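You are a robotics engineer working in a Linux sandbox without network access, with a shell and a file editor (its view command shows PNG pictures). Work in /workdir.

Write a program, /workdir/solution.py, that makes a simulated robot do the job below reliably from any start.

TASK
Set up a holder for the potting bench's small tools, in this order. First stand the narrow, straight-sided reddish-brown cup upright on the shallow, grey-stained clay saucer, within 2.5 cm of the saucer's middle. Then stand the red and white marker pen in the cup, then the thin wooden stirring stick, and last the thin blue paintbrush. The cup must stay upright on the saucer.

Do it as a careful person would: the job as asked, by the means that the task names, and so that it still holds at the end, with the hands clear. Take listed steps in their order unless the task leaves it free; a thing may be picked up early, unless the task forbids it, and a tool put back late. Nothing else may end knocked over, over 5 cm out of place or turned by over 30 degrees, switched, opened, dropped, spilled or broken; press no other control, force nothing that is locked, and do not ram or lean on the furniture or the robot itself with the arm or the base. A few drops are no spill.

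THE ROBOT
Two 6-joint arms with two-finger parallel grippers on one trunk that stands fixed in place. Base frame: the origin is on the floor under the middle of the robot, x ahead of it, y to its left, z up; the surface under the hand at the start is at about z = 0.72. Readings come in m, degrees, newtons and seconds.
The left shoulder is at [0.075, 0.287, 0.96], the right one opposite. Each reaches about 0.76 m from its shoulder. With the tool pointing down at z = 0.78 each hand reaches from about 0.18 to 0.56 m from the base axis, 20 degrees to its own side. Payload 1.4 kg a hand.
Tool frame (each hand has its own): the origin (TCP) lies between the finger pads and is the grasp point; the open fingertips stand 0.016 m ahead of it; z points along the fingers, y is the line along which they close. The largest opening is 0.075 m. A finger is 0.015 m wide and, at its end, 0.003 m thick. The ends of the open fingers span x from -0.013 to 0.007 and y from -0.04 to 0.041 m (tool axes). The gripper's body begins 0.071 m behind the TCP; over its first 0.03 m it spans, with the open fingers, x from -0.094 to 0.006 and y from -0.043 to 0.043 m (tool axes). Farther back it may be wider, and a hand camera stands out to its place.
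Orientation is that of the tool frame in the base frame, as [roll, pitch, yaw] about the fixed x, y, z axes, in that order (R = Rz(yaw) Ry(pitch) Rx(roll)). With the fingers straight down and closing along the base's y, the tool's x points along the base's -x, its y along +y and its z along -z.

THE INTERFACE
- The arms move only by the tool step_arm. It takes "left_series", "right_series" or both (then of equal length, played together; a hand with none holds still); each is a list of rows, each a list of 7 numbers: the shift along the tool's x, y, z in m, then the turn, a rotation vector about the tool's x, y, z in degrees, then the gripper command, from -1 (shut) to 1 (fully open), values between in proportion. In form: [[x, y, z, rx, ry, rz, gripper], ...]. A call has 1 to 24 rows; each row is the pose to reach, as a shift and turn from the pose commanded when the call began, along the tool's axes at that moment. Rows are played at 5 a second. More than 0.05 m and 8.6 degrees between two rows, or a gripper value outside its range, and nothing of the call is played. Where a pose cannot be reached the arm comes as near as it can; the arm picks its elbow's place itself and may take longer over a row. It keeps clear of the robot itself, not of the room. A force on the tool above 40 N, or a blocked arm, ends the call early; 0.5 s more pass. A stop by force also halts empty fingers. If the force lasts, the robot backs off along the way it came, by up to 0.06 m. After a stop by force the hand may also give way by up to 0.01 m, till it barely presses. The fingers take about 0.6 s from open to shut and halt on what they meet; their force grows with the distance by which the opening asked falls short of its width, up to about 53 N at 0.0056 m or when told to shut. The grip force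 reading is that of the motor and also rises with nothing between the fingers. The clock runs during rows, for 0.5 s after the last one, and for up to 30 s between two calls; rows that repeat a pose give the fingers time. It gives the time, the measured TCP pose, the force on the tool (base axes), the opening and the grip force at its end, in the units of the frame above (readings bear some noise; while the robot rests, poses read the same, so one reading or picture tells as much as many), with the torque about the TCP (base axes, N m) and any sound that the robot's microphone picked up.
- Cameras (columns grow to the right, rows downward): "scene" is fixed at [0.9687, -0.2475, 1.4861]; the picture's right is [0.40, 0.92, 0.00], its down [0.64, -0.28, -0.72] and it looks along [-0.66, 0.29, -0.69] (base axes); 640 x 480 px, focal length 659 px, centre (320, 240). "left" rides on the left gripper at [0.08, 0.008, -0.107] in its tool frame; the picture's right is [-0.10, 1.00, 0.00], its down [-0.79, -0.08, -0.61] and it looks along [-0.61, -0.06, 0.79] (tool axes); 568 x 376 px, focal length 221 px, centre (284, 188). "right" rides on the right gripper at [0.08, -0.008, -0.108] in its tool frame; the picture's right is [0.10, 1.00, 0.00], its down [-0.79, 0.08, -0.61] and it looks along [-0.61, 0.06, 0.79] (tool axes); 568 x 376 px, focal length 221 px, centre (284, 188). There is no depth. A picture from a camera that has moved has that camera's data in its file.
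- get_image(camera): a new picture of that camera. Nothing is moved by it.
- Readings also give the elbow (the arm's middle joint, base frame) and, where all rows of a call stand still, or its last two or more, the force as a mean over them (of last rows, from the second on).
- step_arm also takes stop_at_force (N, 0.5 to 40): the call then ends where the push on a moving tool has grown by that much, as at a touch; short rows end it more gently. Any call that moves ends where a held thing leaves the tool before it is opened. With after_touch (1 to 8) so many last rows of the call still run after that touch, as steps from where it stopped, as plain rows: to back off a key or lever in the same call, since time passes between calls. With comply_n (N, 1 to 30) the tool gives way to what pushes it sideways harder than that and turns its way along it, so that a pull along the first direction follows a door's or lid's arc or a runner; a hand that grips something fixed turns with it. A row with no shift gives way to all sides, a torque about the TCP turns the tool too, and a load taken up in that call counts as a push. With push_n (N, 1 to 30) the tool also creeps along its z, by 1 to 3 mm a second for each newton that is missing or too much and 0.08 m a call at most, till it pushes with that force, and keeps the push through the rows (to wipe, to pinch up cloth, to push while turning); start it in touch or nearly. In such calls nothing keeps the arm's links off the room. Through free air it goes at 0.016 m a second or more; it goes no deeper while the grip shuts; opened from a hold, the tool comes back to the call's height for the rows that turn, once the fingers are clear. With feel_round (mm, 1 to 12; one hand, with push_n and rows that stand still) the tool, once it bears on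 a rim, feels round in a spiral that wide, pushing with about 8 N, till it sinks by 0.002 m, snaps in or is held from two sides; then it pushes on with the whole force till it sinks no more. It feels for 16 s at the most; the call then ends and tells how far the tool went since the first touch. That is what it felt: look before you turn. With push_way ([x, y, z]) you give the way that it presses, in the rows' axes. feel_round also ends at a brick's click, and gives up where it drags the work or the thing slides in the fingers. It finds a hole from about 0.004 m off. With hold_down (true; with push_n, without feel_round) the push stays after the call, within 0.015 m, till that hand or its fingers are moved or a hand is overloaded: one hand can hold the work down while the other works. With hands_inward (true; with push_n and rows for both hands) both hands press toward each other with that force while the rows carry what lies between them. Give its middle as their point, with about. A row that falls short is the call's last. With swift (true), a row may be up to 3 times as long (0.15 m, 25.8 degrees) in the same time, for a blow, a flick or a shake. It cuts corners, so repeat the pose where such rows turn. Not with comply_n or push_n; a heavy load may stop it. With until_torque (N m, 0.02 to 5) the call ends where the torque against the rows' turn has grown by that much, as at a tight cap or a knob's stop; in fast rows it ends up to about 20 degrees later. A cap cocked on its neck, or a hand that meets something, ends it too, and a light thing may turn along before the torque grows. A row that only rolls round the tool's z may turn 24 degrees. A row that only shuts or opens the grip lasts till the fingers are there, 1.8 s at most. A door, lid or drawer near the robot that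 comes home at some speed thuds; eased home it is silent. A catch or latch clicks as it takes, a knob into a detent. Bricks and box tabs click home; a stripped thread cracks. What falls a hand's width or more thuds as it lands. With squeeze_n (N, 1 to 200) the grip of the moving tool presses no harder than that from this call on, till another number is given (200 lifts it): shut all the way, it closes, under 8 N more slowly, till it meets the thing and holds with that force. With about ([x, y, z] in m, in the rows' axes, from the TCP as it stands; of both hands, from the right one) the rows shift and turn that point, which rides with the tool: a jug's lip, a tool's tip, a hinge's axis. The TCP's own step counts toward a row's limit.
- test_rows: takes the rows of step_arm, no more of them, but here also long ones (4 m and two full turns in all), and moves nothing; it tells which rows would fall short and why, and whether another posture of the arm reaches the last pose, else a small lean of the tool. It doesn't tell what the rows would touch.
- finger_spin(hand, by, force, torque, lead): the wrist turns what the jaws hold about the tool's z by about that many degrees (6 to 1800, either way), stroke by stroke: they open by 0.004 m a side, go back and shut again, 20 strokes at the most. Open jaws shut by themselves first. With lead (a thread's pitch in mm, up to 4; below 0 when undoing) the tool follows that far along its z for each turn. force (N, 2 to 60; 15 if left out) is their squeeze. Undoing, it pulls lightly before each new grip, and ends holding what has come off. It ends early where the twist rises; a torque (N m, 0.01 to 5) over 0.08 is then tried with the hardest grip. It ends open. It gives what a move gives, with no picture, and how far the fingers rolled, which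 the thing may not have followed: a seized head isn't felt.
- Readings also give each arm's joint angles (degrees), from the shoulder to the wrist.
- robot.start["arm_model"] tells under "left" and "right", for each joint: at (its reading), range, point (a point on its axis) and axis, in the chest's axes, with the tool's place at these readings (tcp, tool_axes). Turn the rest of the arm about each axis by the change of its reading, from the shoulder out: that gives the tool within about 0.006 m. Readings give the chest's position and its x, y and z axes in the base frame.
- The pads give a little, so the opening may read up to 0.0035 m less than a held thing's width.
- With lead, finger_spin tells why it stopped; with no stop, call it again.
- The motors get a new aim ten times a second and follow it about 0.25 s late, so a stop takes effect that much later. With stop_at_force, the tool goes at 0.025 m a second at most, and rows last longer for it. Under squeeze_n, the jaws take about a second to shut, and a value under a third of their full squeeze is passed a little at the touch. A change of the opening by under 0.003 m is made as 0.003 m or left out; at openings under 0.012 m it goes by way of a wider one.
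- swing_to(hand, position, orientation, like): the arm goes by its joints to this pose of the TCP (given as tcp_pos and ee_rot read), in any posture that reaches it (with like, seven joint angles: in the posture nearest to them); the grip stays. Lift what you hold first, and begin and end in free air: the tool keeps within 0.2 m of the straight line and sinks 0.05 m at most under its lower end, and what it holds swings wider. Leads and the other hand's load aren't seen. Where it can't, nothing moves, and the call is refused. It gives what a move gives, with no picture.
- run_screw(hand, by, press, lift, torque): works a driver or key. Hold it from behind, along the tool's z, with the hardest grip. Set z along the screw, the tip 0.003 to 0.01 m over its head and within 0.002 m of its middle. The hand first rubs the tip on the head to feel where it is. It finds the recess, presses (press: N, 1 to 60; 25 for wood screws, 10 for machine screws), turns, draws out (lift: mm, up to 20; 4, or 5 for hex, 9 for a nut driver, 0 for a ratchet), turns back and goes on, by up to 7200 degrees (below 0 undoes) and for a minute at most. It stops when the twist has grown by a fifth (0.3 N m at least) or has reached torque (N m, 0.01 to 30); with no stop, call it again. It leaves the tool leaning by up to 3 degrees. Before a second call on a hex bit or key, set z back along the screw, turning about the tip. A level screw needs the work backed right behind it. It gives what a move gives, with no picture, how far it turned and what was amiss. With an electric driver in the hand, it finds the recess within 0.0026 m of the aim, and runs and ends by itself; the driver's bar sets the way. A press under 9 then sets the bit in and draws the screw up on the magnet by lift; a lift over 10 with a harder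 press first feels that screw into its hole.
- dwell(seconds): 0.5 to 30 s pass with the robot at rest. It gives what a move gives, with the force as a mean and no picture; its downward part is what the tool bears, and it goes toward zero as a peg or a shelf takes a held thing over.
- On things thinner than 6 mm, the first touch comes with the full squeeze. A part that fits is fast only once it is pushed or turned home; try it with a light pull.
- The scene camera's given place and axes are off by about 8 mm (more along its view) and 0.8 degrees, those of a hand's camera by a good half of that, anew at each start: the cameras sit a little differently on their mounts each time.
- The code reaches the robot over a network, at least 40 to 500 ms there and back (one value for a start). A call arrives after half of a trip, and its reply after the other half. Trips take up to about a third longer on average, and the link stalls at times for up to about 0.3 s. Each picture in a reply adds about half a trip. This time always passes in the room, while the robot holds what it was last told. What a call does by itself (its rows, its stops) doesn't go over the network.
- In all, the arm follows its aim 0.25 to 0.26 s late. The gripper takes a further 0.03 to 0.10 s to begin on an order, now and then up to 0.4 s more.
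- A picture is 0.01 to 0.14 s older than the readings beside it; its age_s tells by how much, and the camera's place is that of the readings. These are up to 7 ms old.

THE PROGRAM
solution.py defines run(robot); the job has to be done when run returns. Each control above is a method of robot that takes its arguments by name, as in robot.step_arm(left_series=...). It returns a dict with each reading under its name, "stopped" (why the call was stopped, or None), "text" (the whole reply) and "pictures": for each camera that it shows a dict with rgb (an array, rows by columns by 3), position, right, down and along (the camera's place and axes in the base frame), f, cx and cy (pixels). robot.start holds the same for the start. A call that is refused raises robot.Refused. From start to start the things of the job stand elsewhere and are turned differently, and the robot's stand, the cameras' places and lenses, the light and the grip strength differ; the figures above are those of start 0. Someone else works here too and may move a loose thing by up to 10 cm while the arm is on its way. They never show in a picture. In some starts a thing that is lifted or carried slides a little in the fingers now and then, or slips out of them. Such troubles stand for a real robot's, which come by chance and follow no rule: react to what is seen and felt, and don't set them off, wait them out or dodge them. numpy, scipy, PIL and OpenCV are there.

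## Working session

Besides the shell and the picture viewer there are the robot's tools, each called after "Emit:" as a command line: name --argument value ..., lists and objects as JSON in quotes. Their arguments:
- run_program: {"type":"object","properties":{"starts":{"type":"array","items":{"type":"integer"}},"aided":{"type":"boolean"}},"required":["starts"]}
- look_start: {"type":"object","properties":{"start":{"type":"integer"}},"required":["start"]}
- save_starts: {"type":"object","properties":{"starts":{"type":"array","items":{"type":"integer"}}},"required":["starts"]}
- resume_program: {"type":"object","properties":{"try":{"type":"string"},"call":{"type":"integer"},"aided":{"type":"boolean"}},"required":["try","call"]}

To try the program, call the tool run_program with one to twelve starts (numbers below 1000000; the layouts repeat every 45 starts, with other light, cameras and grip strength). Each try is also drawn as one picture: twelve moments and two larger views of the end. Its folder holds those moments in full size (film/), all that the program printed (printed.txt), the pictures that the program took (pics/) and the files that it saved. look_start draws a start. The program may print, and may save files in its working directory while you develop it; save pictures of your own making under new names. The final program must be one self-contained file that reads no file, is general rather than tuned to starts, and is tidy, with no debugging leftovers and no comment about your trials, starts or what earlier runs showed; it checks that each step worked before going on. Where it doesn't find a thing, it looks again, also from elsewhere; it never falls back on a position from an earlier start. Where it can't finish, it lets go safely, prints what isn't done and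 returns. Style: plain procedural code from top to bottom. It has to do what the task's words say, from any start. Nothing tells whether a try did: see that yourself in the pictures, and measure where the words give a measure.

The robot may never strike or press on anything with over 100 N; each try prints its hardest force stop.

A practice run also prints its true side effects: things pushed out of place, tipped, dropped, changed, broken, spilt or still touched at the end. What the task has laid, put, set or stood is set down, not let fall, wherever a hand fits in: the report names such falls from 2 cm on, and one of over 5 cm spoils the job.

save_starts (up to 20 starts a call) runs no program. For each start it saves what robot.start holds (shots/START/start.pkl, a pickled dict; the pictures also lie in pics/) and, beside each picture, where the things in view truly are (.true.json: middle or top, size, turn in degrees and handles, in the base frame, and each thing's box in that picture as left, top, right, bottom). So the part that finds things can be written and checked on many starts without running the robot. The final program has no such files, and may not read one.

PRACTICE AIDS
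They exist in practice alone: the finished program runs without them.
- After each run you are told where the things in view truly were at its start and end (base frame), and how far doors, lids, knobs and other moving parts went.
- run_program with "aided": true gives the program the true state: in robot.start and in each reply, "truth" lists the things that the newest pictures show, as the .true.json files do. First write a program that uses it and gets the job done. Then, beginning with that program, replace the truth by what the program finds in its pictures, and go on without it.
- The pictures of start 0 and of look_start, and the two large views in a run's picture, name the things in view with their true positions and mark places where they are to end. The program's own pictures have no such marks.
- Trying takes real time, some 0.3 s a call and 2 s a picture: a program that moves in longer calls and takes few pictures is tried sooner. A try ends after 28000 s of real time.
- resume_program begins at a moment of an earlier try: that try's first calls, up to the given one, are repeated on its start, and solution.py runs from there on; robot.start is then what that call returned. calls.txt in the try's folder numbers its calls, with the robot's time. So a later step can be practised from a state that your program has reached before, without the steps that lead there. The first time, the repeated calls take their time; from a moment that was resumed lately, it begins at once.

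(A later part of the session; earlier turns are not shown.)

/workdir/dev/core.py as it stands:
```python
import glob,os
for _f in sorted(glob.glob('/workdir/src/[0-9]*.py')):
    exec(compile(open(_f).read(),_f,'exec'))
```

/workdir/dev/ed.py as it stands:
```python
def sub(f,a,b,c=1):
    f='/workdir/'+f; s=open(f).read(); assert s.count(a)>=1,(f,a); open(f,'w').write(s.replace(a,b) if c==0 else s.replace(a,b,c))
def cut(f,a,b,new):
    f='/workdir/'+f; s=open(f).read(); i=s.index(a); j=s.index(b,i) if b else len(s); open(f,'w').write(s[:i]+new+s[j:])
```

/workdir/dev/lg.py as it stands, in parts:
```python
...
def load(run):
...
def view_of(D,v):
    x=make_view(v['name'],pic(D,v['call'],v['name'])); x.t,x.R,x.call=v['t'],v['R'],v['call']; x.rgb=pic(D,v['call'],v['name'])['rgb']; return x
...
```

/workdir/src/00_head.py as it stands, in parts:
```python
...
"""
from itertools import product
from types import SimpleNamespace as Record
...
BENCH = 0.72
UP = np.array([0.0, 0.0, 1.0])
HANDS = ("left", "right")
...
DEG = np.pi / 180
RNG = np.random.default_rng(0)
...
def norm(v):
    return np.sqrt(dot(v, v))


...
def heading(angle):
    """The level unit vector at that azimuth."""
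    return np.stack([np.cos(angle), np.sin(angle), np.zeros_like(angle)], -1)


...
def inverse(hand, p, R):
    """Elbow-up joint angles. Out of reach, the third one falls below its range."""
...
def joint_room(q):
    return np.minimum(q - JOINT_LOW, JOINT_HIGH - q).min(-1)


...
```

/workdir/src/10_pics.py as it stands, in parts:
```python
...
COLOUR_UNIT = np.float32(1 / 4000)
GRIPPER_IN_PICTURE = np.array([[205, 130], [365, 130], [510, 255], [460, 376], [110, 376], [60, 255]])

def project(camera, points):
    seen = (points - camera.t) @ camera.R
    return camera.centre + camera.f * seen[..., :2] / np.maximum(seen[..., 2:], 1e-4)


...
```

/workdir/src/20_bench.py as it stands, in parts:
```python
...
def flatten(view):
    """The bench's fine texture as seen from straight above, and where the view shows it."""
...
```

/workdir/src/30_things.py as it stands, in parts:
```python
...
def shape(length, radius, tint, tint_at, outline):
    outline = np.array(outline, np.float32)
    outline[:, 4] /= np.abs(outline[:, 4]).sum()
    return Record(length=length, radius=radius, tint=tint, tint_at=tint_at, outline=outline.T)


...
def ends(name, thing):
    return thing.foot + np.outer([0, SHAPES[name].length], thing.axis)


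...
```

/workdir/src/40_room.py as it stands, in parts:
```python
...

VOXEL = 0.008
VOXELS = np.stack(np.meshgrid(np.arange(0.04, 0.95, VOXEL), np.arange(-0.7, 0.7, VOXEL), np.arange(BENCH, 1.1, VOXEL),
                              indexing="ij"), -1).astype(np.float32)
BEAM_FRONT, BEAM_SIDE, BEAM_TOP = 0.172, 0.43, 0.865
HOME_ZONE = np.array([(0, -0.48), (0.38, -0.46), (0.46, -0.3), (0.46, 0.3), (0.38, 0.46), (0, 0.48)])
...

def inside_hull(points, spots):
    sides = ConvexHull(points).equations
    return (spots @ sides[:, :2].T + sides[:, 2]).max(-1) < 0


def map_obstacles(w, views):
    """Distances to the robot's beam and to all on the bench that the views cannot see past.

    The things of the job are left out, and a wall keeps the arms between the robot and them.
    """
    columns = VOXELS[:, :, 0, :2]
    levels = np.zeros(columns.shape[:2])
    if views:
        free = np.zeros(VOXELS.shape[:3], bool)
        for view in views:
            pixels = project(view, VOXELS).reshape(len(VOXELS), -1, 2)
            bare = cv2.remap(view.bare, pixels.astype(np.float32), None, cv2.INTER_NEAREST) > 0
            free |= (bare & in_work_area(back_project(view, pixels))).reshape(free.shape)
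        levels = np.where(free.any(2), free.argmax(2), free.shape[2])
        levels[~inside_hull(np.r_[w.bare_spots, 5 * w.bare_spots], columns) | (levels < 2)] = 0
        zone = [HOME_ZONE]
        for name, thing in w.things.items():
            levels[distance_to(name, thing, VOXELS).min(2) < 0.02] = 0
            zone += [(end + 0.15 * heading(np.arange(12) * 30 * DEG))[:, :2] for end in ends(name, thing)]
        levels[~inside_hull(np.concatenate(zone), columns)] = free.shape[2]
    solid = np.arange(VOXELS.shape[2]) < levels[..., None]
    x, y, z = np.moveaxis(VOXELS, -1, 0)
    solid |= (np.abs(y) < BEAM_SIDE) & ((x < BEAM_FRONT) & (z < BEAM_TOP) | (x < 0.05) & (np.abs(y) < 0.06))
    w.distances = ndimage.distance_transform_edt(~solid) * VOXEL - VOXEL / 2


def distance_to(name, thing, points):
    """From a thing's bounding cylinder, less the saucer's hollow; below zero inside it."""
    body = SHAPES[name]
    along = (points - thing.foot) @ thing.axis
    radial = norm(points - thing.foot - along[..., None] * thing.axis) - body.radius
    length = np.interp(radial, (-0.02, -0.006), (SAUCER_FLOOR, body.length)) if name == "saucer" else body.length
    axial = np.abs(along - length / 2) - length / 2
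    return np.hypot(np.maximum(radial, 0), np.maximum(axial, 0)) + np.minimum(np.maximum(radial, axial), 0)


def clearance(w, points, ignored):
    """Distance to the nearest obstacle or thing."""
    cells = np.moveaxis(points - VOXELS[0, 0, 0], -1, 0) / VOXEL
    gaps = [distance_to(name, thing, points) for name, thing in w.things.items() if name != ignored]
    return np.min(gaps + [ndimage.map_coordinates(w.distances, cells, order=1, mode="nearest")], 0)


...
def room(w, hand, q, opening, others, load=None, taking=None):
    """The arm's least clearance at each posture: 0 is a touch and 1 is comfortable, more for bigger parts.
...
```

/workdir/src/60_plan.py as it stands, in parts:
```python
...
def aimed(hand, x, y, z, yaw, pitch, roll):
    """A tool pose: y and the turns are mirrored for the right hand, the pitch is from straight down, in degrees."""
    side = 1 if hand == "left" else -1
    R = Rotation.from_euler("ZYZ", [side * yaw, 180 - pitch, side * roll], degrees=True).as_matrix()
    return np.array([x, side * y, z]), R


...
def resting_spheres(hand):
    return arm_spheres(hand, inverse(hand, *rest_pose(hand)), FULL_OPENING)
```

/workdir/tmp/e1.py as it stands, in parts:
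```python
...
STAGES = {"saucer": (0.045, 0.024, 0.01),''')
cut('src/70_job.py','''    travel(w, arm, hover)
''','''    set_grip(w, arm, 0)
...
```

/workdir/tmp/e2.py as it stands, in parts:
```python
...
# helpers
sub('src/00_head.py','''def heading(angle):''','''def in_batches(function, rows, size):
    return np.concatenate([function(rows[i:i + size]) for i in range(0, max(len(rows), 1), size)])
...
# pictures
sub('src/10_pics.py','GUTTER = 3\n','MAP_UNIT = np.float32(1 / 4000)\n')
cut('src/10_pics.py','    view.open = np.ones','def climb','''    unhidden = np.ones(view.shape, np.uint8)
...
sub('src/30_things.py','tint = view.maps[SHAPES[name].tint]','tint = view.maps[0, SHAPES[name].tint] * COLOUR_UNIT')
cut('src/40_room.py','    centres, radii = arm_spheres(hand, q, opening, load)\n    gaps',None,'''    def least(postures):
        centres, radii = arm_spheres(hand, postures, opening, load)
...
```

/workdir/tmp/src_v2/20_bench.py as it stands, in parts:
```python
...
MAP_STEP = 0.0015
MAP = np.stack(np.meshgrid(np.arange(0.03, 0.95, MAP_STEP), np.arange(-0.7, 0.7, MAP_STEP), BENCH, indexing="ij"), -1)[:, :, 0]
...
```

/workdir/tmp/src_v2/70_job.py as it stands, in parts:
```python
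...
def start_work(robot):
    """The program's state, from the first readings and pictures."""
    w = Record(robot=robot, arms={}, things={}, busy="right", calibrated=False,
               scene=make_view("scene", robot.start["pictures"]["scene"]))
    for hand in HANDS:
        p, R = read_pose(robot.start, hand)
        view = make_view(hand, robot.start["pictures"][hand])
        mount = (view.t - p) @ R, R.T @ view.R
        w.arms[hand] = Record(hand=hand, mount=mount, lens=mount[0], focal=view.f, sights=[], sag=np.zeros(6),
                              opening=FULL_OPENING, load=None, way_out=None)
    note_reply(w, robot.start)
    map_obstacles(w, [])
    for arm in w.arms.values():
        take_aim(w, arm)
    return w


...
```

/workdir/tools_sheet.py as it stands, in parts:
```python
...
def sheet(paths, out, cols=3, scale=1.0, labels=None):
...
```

View /workdir/tmp/a.png

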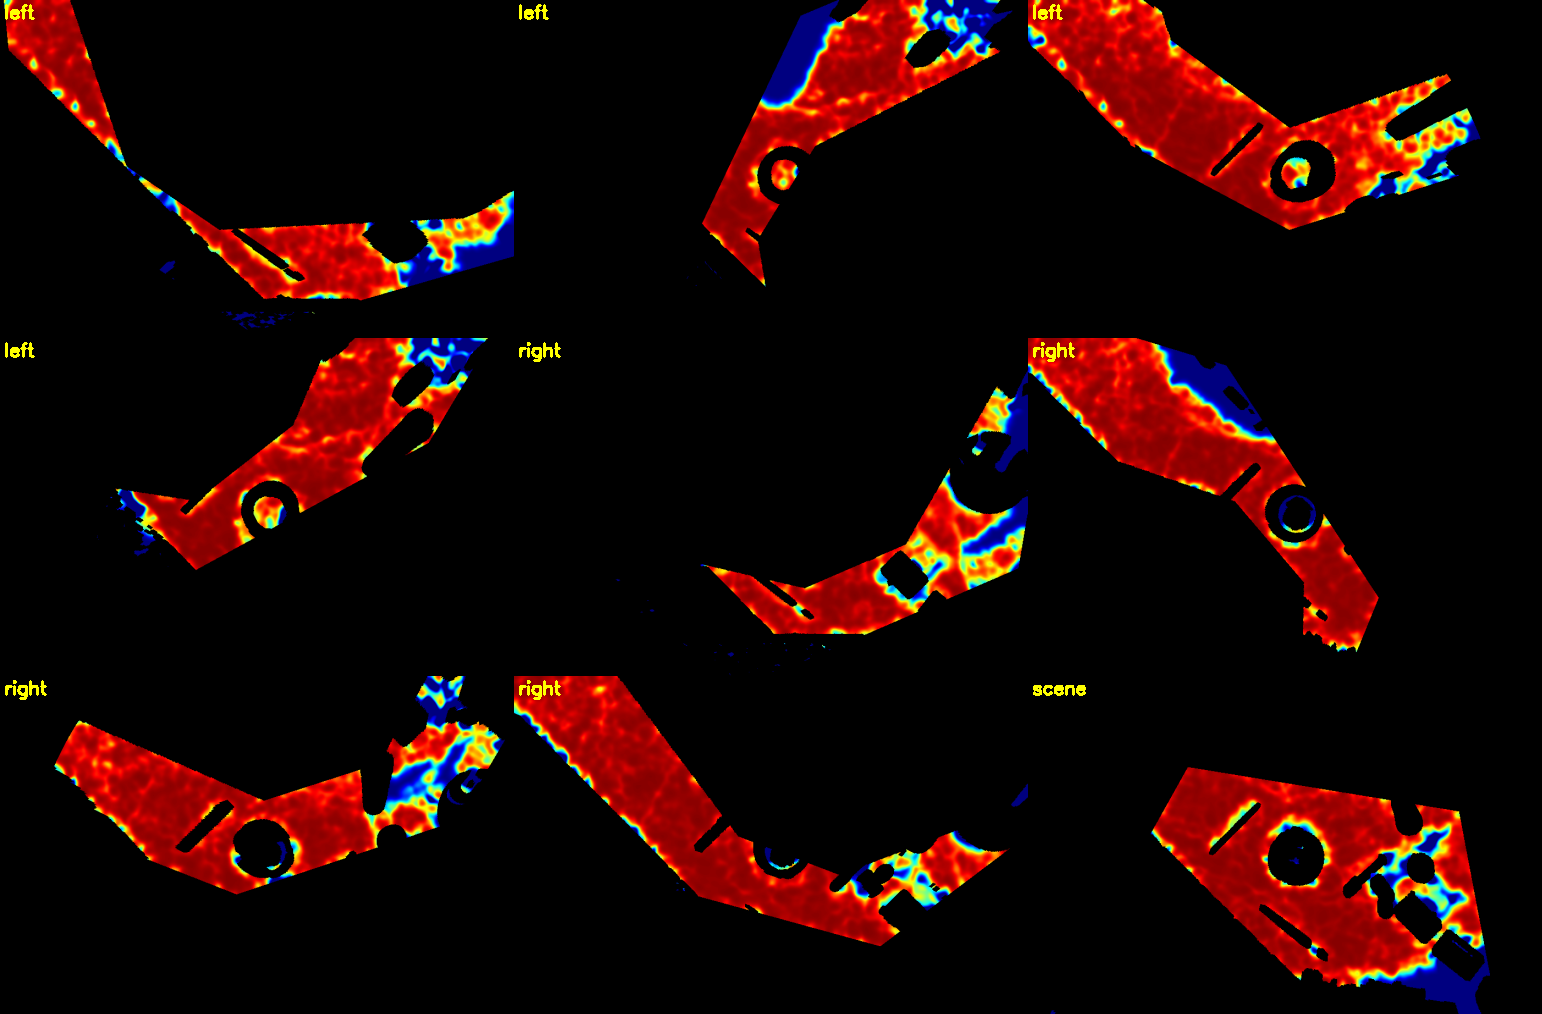

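```bash
cd /workdir; cat > tmp/e3.py <<'EOF'
import sys; sys.path.insert(0,'dev')
from ed import *
sub('src/00_head.py','from itertools import product','from itertools import combinations, product')
cut('src/40_room.py','VOXEL = 0.008','BEAM_FRONT','''VOXEL = 0.008
COLUMNS = np.dstack(np.meshgrid(np.arange(0.04, 0.95, VOXEL), np.arange(-0.7, 0.7, VOXEL), BENCH, indexing="ij"))
LEVELS = np.arange(0, 0.38, VOXEL)
''')
cut('src/40_room.py','def map_obstacles','def distance_to','''def bare_bench(views):
    """For each view, the map's cells at which it shows the same flat texture as a view from elsewhere."""
    parts = [flatten(view) for view in views]
    bare = np.zeros((len(views),) + MAP.shape[:2], bool)
    for i, j in combinations(range(len(views)), 2):
        both = parts[i].seen & parts[j].seen
        if norm(views[i].t - views[j].t) > 0.05:
            a, b = (np.clip(parts[k].texture, -0.1, 0.1) * both for k in (i, j))
            ab, aa, bb = (cv2.GaussianBlur(m, (0, 0), 4) for m in (a * b, a * a, b * b))
            bare[[i, j]] |= both & (ab > 0.75 * np.sqrt(aa * bb) + 1e-5)
    return bare


def obstacle_heights(w, views):
    """For each column over the bench, how high it is filled with what the views cannot see the bench past.

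    The things of the job are left out, and a wall keeps the arms between the robot and them.
    """
    heights, columns = np.ones(COLUMNS.shape[:2]), COLUMNS[..., :2]
    for view, bare in zip(views, bare_bench(views)):
        above = view.t[2] - BENCH
        for level in LEVELS[LEVELS < above - 0.05]:
            cells = (view.t[:2] + (columns - view.t[:2]) * above / (above - level) - MAP[0, 0, :2]) / MAP_STEP
            free = cv2.remap(bare.view(np.uint8), cells[..., ::-1].astype(np.float32), None, cv2.INTER_NEAREST) > 0
            heights[free] = np.minimum(heights[free], level)
    heights[~inside_hull(np.r_[w.bare_spots, 5 * w.bare_spots], columns) | (heights < 0.012)] = 0
    zone = [HOME_ZONE]
    for name, thing in w.things.items():
        heights[np.min([distance_to(name, thing, COLUMNS + level * UP) for level in LEVELS], 0) < 0.02] = 0
        zone += [(end + 0.15 * heading(np.arange(12) * 30 * DEG))[:, :2] for end in ends(name, thing)]
    return np.where(inside_hull(np.concatenate(zone), columns), heights, 1)


def map_obstacles(w, heights):
    """Note the distance of each voxel from columns of those heights and from the robot's beam and mast."""
    x, y = COLUMNS[..., 0], np.abs(COLUMNS[..., 1])
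    heights = np.maximum(heights, (BEAM_TOP - BENCH) * ((x < BEAM_FRONT) & (y < BEAM_SIDE)) + ((x < 0.05) & (y < 0.06)))
    w.distances = ndimage.distance_transform_edt(LEVELS >= heights[..., None]) * VOXEL - VOXEL / 2


''')
sub('src/40_room.py','VOXELS[0, 0, 0]','COLUMNS[0, 0]')
sub('src/70_job.py','map_obstacles(w, [])','map_obstacles(w, 0)')
sub('src/70_job.py','map_obstacles(w, views)','map_obstacles(w, obstacle_heights(w, views))')
EOF
python3 tmp/e3.py; cat > dev/t_obs.py <<'EOF'
import sys; sys.path.insert(0,'/workdir/dev'); sys.path.insert(0,'/workdir/tmp')
from lg import *
import truth as TR, time
NM={'cup':'stick cup','saucer':'clay saucer','marker':'marker pen','stick':'stirring stick','brush':'art brush'}
def survey_views(D,k=0):
    fs=[f for f in D['fits'] if f['name']=='saucer' and len(f['views'])>5]
    return [view_of(D,v) for v in fs[k]['views']],fs[k]['n']
def all_truth(D,n):
    T={}
    for k,kw,r in D['log'][:n+1]:
        t=r.get('truth'); t=t.get('things') if isinstance(t,dict) else t
        for x in t or []: T[x['name']]=x
    return T
def world_of(D,k=0):
    views,n=survey_views(D,k); w=Record(things={})
    for f in D['fits']:
        if f['n']==n and f['state'] in('lying','standing') and len(f['views'])>5 and f['name'] not in w.things and f['q']>0.4: w.things[f['name']]=Record(foot=f['foot'],axis=f['axis'],state=f['state'])
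    b=bare_bench(views).any(0); w.bare_spots=np.unique(np.round(MAP[cv2.erode(b.astype(np.uint8),np.ones((15,15)))>0][:,:2]/0.02),axis=0)*0.02
    return w,views,n
def draw(h,T,s=4):
    im=cv2.applyColorMap((np.clip(h/0.16,0,1)*255).astype(np.uint8),cv2.COLORMAP_JET); im[h==0]=255; im[h>=1]=90
    im=cv2.resize(im,None,fx=s,fy=s,interpolation=cv2.INTER_NEAREST)
    for k,t in T.items():
        if 'size' not in t or t['foot_top_z'][0]<0.7: continue
        a=heading(np.array(t['yaw']*DEG))[:2]; b=np.array([-a[1],a[0]])
        P=[t['centre'][:2]+i*a*t['size'][0]/2+j*b*t['size'][1]/2 for i,j in((1,1),(1,-1),(-1,-1),(-1,1))]
        cv2.polylines(im,[(((np.array(P)-COLUMNS[0,0,:2])/VOXEL+.5)*s)[:,::-1].astype(np.int32)],True,(0,160,0) if k in NM.values() else (255,0,255),1)
    return np.ascontiguousarray(im[::-1,::-1])
if __name__=='__main__':
    ims=[];lab=[]
    for a in sys.argv[1:]:
        r,k=(a.split(':')+['0'])[:2]; D=load(r); w,views,n=world_of(D,int(k)); t=time.time(); h=obstacle_heights(w,views); print(a,time.time()-t)
        T=all_truth(D,n); ims.append(draw(h,T)); lab.append(a)
    print({k:(t['size'],t['foot_top_z']) for k,t in T.items() if 'size' in t})
    sheet(ims,'tmp/a.png',2,1,lab)
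EOF
python3 dev/t_obs.py 007_start1 007_start2 007_start3 008_start57 008_start55:0 008_start55:1
```

```text
007_start1 1.3852434158325195
007_start2 1.296830415725708
007_start3 1.5876197814941406
008_start57 1.443141222000122
008_start55:0 1.3261053562164307
008_start55:1 1.375352382659912
{'stick cup': ([0.06, 0.058, 0.08], [0.72, 0.8]), 'clay saucer': ([0.14, 0.136, 0.02], [0.72, 0.74]), 'marker pen': ([0.135, 0.02, 0.018], [0.72, 0.738]), 'stirring stick': ([0.008, 0.008, 0.181], [0.72, 0.728]), 'art brush': ([0.225, 0.009, 0.01], [0.72, 0.73]), 'rubber stamp': ([0.062, 0.032, 0.078], [0.72, 0.798]), 'ink pad': ([0.11, 0.144, 0.016], [0.72, 0.736]), 'kitchen timer': ([0.062, 0.062, 0.034], [0.72, 0.754]), 'index card': ([0.127, 0.076, 0.002], [0.72, 0.722]), 'mixing beaker': ([0.092, 0.09, 0.11], [0.72, 0.83]), 'desk fan': ([0.268, 0.22, 0.399], [0.72, 1.119]), 'tag printer': ([0.11, 0.16, 0.124], [0.72, 0.843])}
```

View /workdir/tmp/a.png

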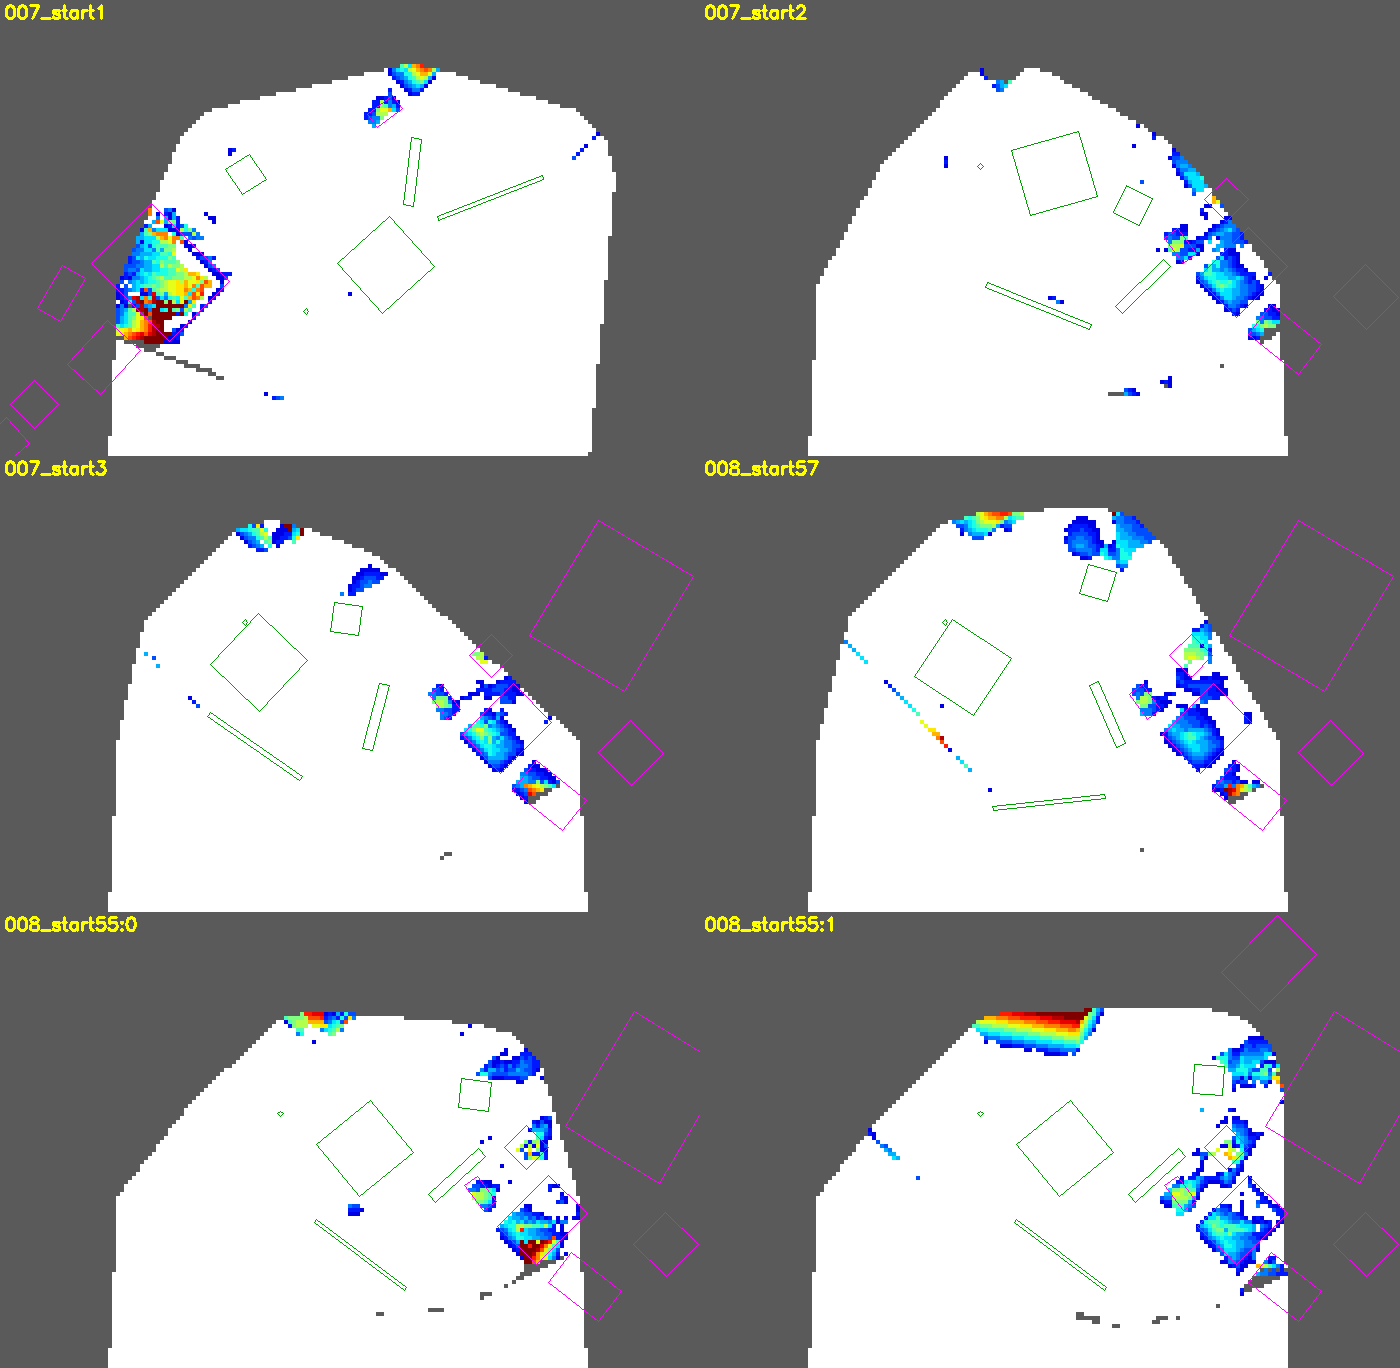

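```bash
cd /workdir; cat > tmp/v2.py <<'EOF'
import sys; sys.path.insert(0,'/workdir/dev')
from t_obs import *
ims=[];lab=[]
for r,k,(x0,x1,y0,y1) in (('008_start55',0,(.3,.62,-.5,-.18)),('007_start1',0,(.25,.57,.25,.57))):
    D=load(r); w,views,n=world_of(D,k); B=bare_bench(views)
    i0,i1,j0,j1=[int(v/MAP_STEP) for v in (x0-.03,x1-.03,y0+.7,y1+.7)]
    for v,b in list(zip(views,B))[1:]:
        if not flatten(v).seen[i0:i1,j0:j1].any(): continue
        im=cv2.remap(np.ascontiguousarray(v.rgb[...,::-1]),project(v,MAP[i0:i1,j0:j1]).astype(np.float32),None,cv2.INTER_LINEAR); m=b[i0:i1,j0:j1]
        im[m]=im[m]//2+np.array([0,100,0],np.uint8); ims.append(cv2.resize(im[::-1,::-1],(320,320))); lab.append(v.name)
sheet(ims,'tmp/a.png',5,1,lab)
EOF
python3 tmp/v2.py
```

```text
(no output)
```

View /workdir/tmp/a.png

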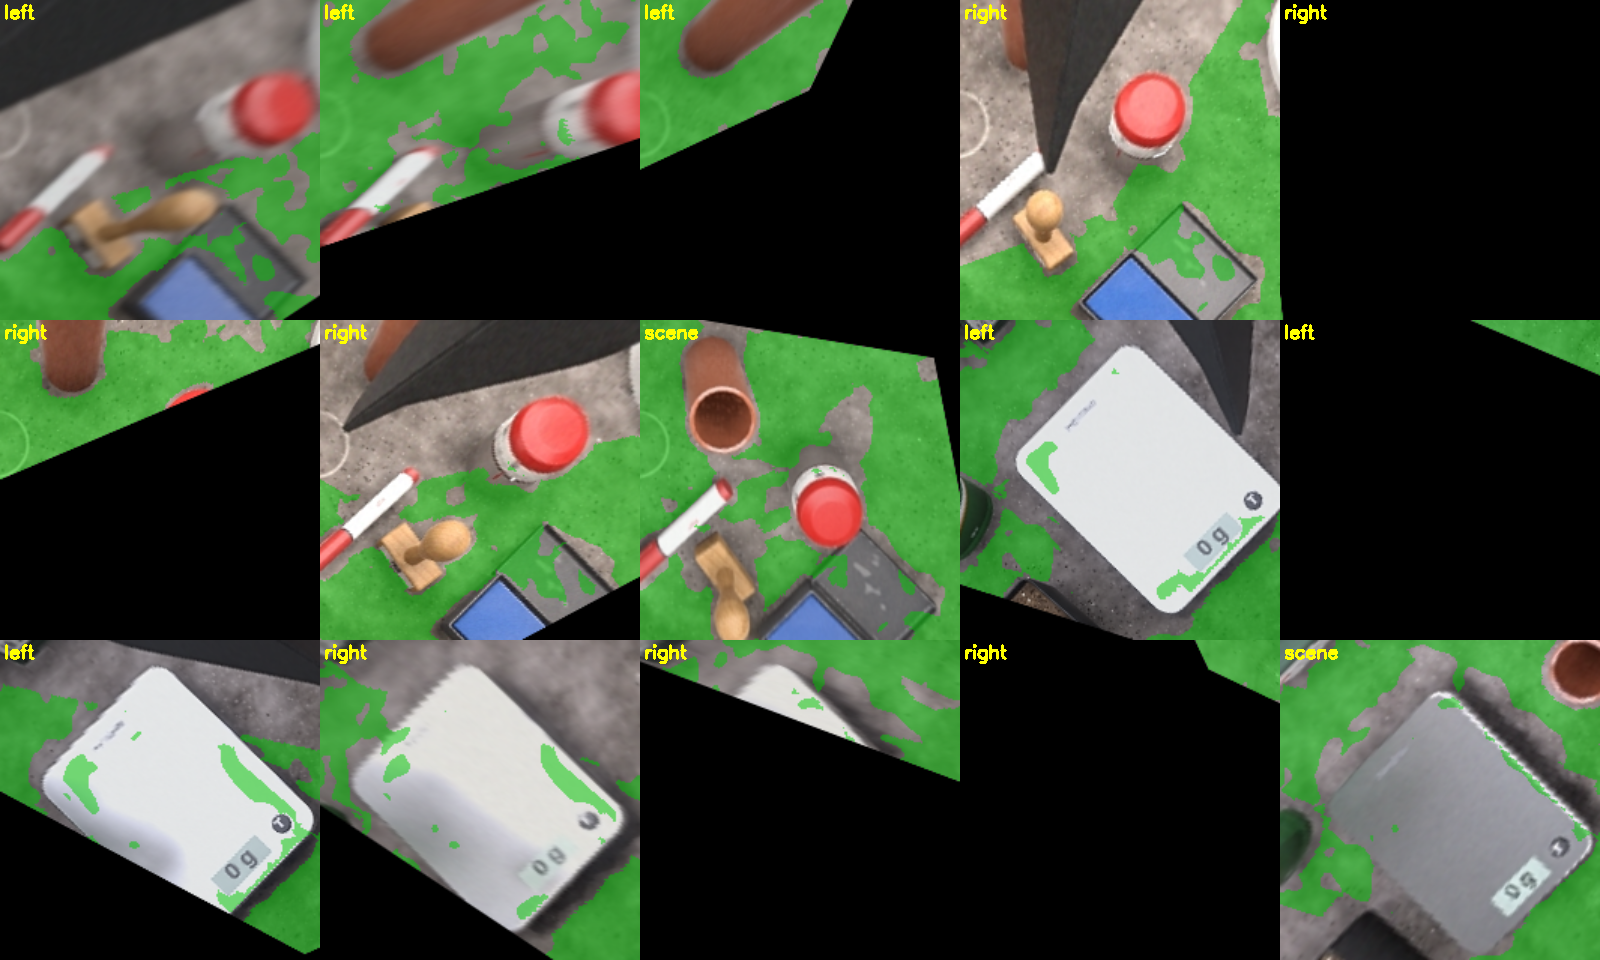

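```bash
cd /workdir; cat > tmp/e4.py <<'EOF'
import sys; sys.path.insert(0,'dev')
from ed import *
cut('src/40_room.py','def inside_hull','def obstacle_heights','''def inside_hull(points, spots):
    sides = ConvexHull(points).equations
    return (spots @ sides[:, :2].T + sides[:, 2]).max(-1) < -VOXEL


def bare_bench(views):
    """For each view, the map's cells at which it shows the same flat texture as a view from elsewhere."""
    parts = [flatten(view) for view in views]
    for part in parts:
        part.texture = np.clip(part.texture - cv2.GaussianBlur(part.texture, (0, 0), 4), -0.08, 0.08)
    bare = np.zeros((len(views),) + MAP.shape[:2], np.uint8)
    for i, j in combinations(range(len(views)), 2):
        if norm(views[i].t - views[j].t) > 0.05:
            both = parts[i].seen & parts[j].seen
            a, b = parts[i].texture * both, parts[j].texture * both
            ab, aa, bb = (cv2.GaussianBlur(m, (0, 0), 4) for m in (a * b, a * a, b * b))
            bare[[i, j]] |= both & (ab > 0.7 * np.sqrt(aa * bb) + 1e-5)
    return [cv2.morphologyEx(m, cv2.MORPH_OPEN, np.ones((7, 7), np.uint8)) for m in bare]


''')
sub('src/40_room.py','bare.view(np.uint8)','bare')
sub('src/40_room.py','''    heights[~inside_hull(np.r_[w.bare_spots, 5 * w.bare_spots], columns) | (heights < 0.012)] = 0
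''','''    heights[~inside_hull(np.r_[w.bare_spots, 5 * w.bare_spots], columns) | (heights < 0.012)] = 0
    heights = ndimage.grey_closing(ndimage.grey_opening(heights, 2), 3)
''')
sub('dev/t_obs.py','bare_bench(views).any(0)','np.any(bare_bench(views),0)')
sub('dev/t_obs.py','np.ones((15,15))','np.ones((21,21))')
EOF
python3 tmp/e4.py; python3 dev/t_obs.py 007_start1 007_start2 007_start3 008_start57 008_start55:0 008_start55:1 >/dev/null
```

```text
(no output)
```

View /workdir/tmp/a.png

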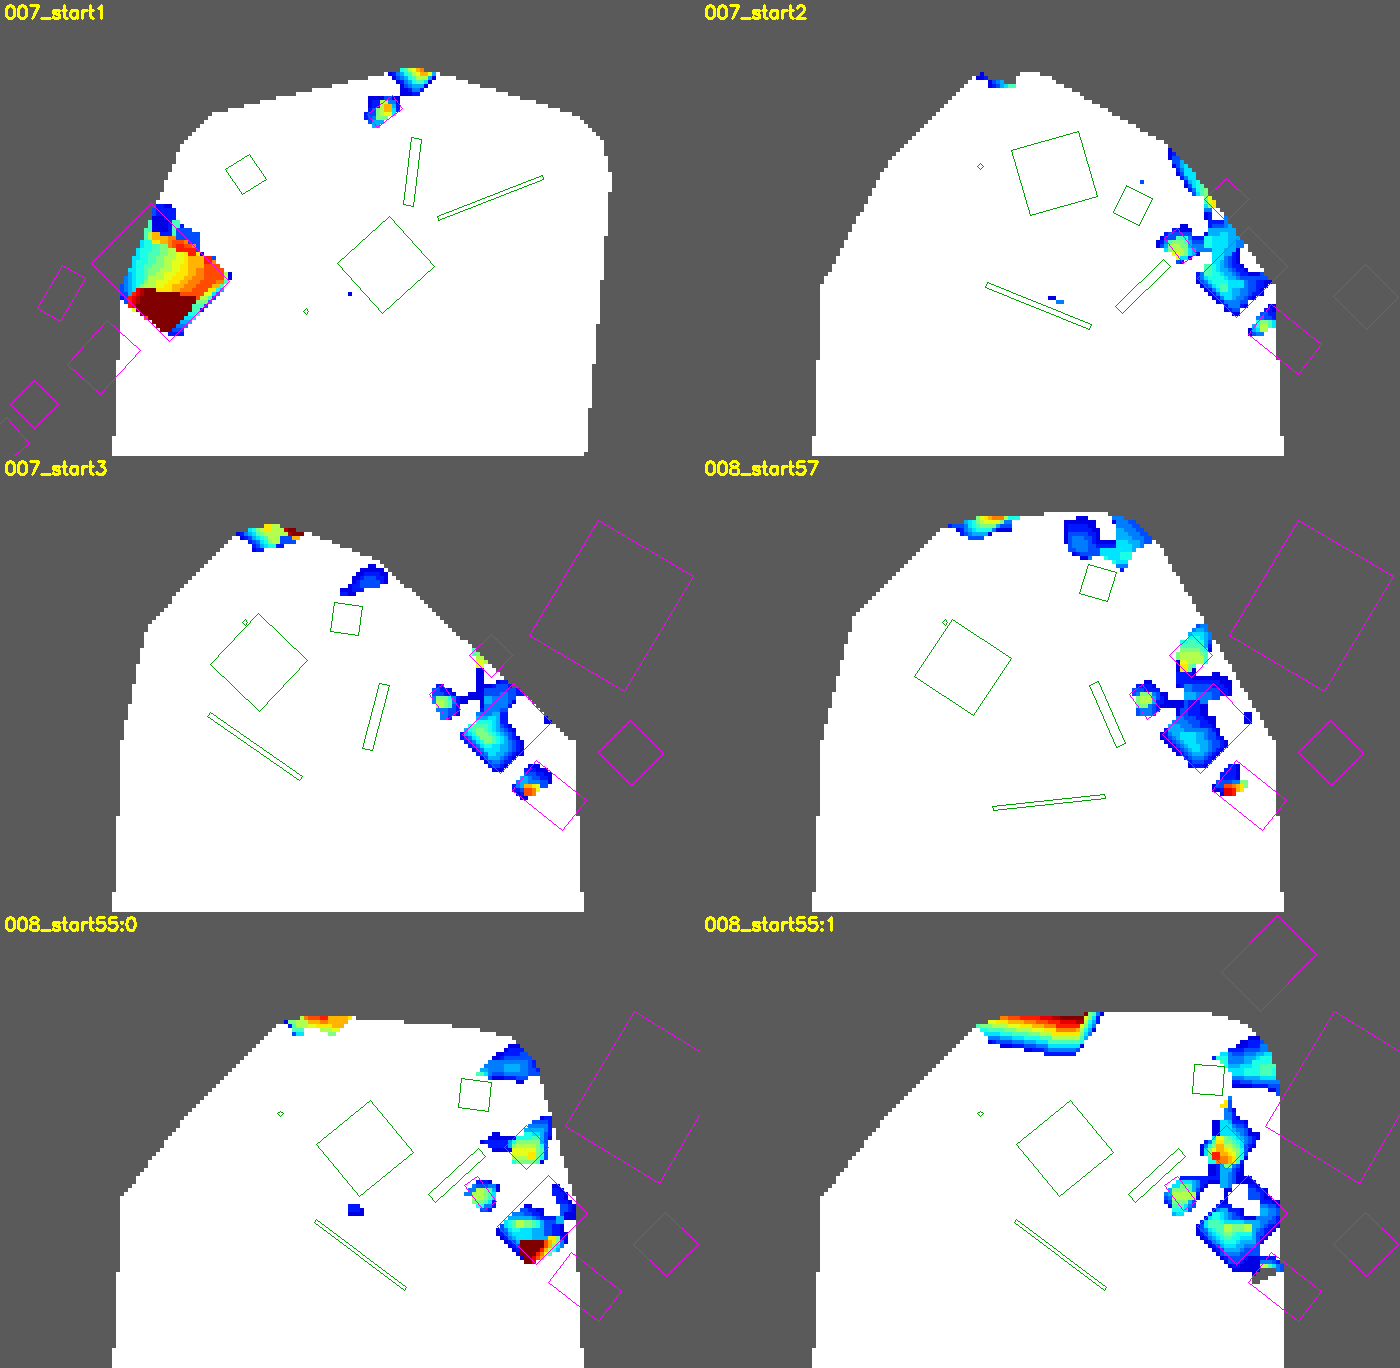

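```bash
cd /workdir; cat > tmp/e5.py <<'EOF'
import sys; sys.path.insert(0,'dev')
from ed import *
cut('src/10_pics.py','GRIPPER_IN_PICTURE =','\n','''GRIPPER_IN_PICTURE = np.array([(208, 140), (246, 140), (240, 250), (328, 250), (322, 140), (360, 140), (475, 255), (455, 376),
                               (113, 376), (93, 255)])''')
EOF
python3 tmp/e5.py; cat > tmp/v3.py <<'EOF'
import sys; sys.path.insert(0,'/workdir/dev')
from lg import *
from PIL import Image
ims=[]
for c in HANDS:
    a=np.array([np.array(Image.open(f'/workdir/shots/{i}/pics/000_{c}.png').convert('L')) for i in range(60)])
    for p in (10,90):
        im=cv2.cvtColor(np.percentile(a,p,axis=0).astype(np.uint8),cv2.COLOR_GRAY2BGR); cv2.polylines(im,[GRIPPER_IN_PICTURE],True,(0,0,255)); ims.append(im)
sheet(ims,'tmp/a.png',2,1,['']*4)
EOF
python3 tmp/v3.py; cat > tmp/sv.py <<'EOF'
import sys; sys.path.insert(0,'/workdir/dev')
from core import *
np.set_printoptions(suppress=True,linewidth=200,precision=2)
mask=np.ones((376,568),np.uint8); cv2.fillPoly(mask,[GRIPPER_IN_PICTURE],0); mask=cv2.erode(mask,np.ones((9,9),np.uint8),borderValue=0)
G=np.dstack(np.meshgrid(np.arange(0.18,0.86,0.025),np.arange(-0.5,0.501,0.025),BENCH,indexing='ij'))
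wt=np.exp(-(np.hypot(G[...,0]-0.15,G[...,1]*0.95)/0.68)**8)
Rm=Rotation.from_matrix(np.array([[-0.10,1,0],[-0.79,-0.08,-0.61],[-0.61,-0.06,0.79]]).T).as_matrix()
w=Record(things={}); map_obstacles(w,0); oth=resting_spheres('right')
def cover(n):
    p,R=aimed('left',*n); q=inverse('left',p,R)
    ok=joint_room(q)>14*DEG and room(w,'left',q,0.075,oth)>2
    c=Record(t=p+R@[0.08,0.008,-0.107],R=R@Rm,f=221,centre=np.array([284,188])); s=G-c.t; d=s@c.R[:,2]
    m=(cv2.remap(mask,project(c,G).astype(np.float32),None,cv2.INTER_NEAREST)>0)&(d>0.05)
    m=m*np.clip((0.72-norm(s))/0.15,0,1)*np.clip((-s[...,2]/norm(s)-0.35)/0.15,0,1)
    return ok,m,s[...,:2]/-s[...,2:]
def val(cs,show=False):
    m=np.array([c[1] for c in cs]); d=np.array([c[2] for c in cs]); m=np.r_[m,m[:,:,::-1]]; d=np.r_[d,d[:,:,::-1]*[1,-1]]
    n=m.sum(0); mu=(m[...,None]*d).sum(0)/(n[...,None]+1e-6); e=d-mu; C=np.einsum('vij,vija,vijb->ijab',m,e,e)
    sp=np.sqrt(np.sqrt(np.maximum(np.linalg.det(C+0.003*np.eye(2)),0)))
    if show: print(n[::-2,::-2].round().astype(int))
    return (wt*(-np.exp(-n/2)*2+np.tanh(sp/0.6))).sum()/wt.sum()
old=[(0.3, 0.22, 1.0, -15, 0, 0), (0.38, 0.1, 0.96, -30, 15, 60), (0.4, 0.2, 0.97, -15, 35, 0),(0.38, 0.1, 0.96, -30, 15, -60)]
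print(val([cover(n) for n in old],True))
lo=np.array([0.27,0.0,0.96,-50,0,-90]); hi=np.array([0.44,0.3,1.03,30,45,90])
cand=[np.round(RNG.uniform(lo,hi)/[.01,.01,.01,5,5,5])*[.01,.01,.01,5,5,5] for _ in range(2500)]; cand=[(n,cover(n)) for n in cand]; cand=[c for c in cand if c[1][0]]; print(len(cand))
sel=[(np.array(n),cover(n)) for n in old]+cand[:2]
for it in range(2):
    for k in (4,5,3,2,1,0):
        o=[s[1] for i,s in enumerate(sel) if i!=k]; sel[k]=max(cand+[sel[k]],key=lambda c:val(o+[c[1]])); print(it,k,val([s[1] for s in sel]))
val([s[1] for s in sel],True)
for n,_ in sel: print(n,(inverse('left',*aimed('left',*n))/DEG).round())
EOF
python3 tmp/sv.py
```

```text
[[0 0 0 0 0 0 0 1 1 1 1 1 1 1 0 0 0 0 0 0 0]
 [0 0 1 1 1 1 1 2 2 2 2 2 2 2 1 1 1 1 1 0 0]
 [1 1 1 1 2 2 3 3 3 3 3 3 3 3 3 2 2 1 1 1 1]
 [1 1 1 1 1 3 3 4 5 3 2 3 5 4 3 3 1 1 1 1 1]
 [2 2 1 1 2 3 3 4 7 5 5 5 7 4 3 3 2 1 1 2 2]
 [2 2 1 2 2 2 5 5 6 6 6 6 6 5 5 2 2 2 1 2 2]
 [1 1 2 2 2 2 4 6 6 6 6 6 6 6 4 2 2 2 2 1 1]
 [2 2 1 1 3 4 4 6 6 5 6 5 6 6 4 4 3 1 1 2 2]
 [2 2 2 3 2 2 4 7 7 6 6 6 7 7 4 2 2 3 2 2 2]
 [2 2 2 3 3 4 5 6 4 6 6 6 4 6 5 4 3 3 2 2 2]
 [2 2 2 3 3 4 4 5 6 3 0 3 6 5 4 4 3 3 2 2 2]
 [1 1 2 2 3 3 3 4 3 3 2 3 3 4 3 3 3 2 2 1 1]
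 [0 0 0 1 2 3 2 3 3 3 4 3 3 3 2 3 2 1 0 0 0]
 [0 0 0 0 0 1 2 3 3 4 4 4 3 3 2 1 0 0 0 0 0]]
-0.16139837461722767
1811
0 4 0.24802469521195275
0 5 0.3339773462145524
0 3 0.38254540679931404
0 2 0.4066976745542199
0 1 0.443285795805247
0 0 0.45596791535861536
1 4 0.4578143074871158
1 5 0.4578143074871158
1 3 0.4578143074871158
1 2 0.4578143074871158
1 1 0.4578143074871158
1 0 0.4578143074871158
[[0 0 0 0 1 1 1 1 2 2 2 2 2 1 1 1 1 0 0 0 0]
 [1 1 1 1 1 1 1 2 3 3 3 3 3 2 1 1 1 1 1 1 1]
 [1 2 2 2 2 2 1 2 3 3 3 3 3 2 1 2 2 2 2 2 1]
 [2 2 3 2 2 2 3 3 3 5 5 5 3 3 3 2 2 2 3 2 2]
 [2 4 3 4 3 5 4 5 6 6 7 6 6 5 4 5 3 4 3 4 2]
 [2 4 5 4 4 4 6 6 8 7 8 7 8 6 6 4 4 4 5 4 2]
 [2 3 4 6 7 7 6 6 5 6 6 6 5 6 6 7 7 6 4 3 2]
 [2 4 4 4 6 7 6 5 5 5 6 5 5 5 6 7 6 4 4 4 2]
 [2 2 3 4 5 6 6 4 4 6 6 6 4 4 6 6 5 4 3 2 2]
 [1 2 3 5 4 6 7 6 5 7 6 7 5 6 7 6 4 5 3 2 1]
 [1 2 5 6 6 6 8 6 7 6 8 6 7 6 8 6 6 6 5 2 1]
 [3 3 4 4 6 6 6 7 6 6 6 6 6 7 6 6 6 4 4 3 3]
 [2 2 4 3 3 4 5 7 6 6 6 6 6 7 5 4 3 3 4 2 2]
 [2 2 3 3 3 2 3 3 4 6 6 6 4 3 3 2 3 3 3 2 2]]
[ 0.28  0.3   0.97 10.   30.   45.  ] [-13. -30. 132.  50.  11.  24.]
[  0.38   0.27   0.99 -30.    25.    15.  ] [ -5.  -3. 106.  54. -10.  38.]
[  0.27   0.09   0.96  10.    35.   -10.  ] [-55.  -7. 117.  53.  31. -70.]
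[  0.43   0.09   0.97  15.    10.   -45.  ] [-26.  28.  71.  73.   7. -86.]
[  0.39   0.28   1.   -20.    15.   -90.  ] [  7.   4.  98.  65.  -7. -64.]
[  0.28   0.07   0.97 -40.     5.   -25.  ] [-43.  14.  91.  70.   0. -28.]
```

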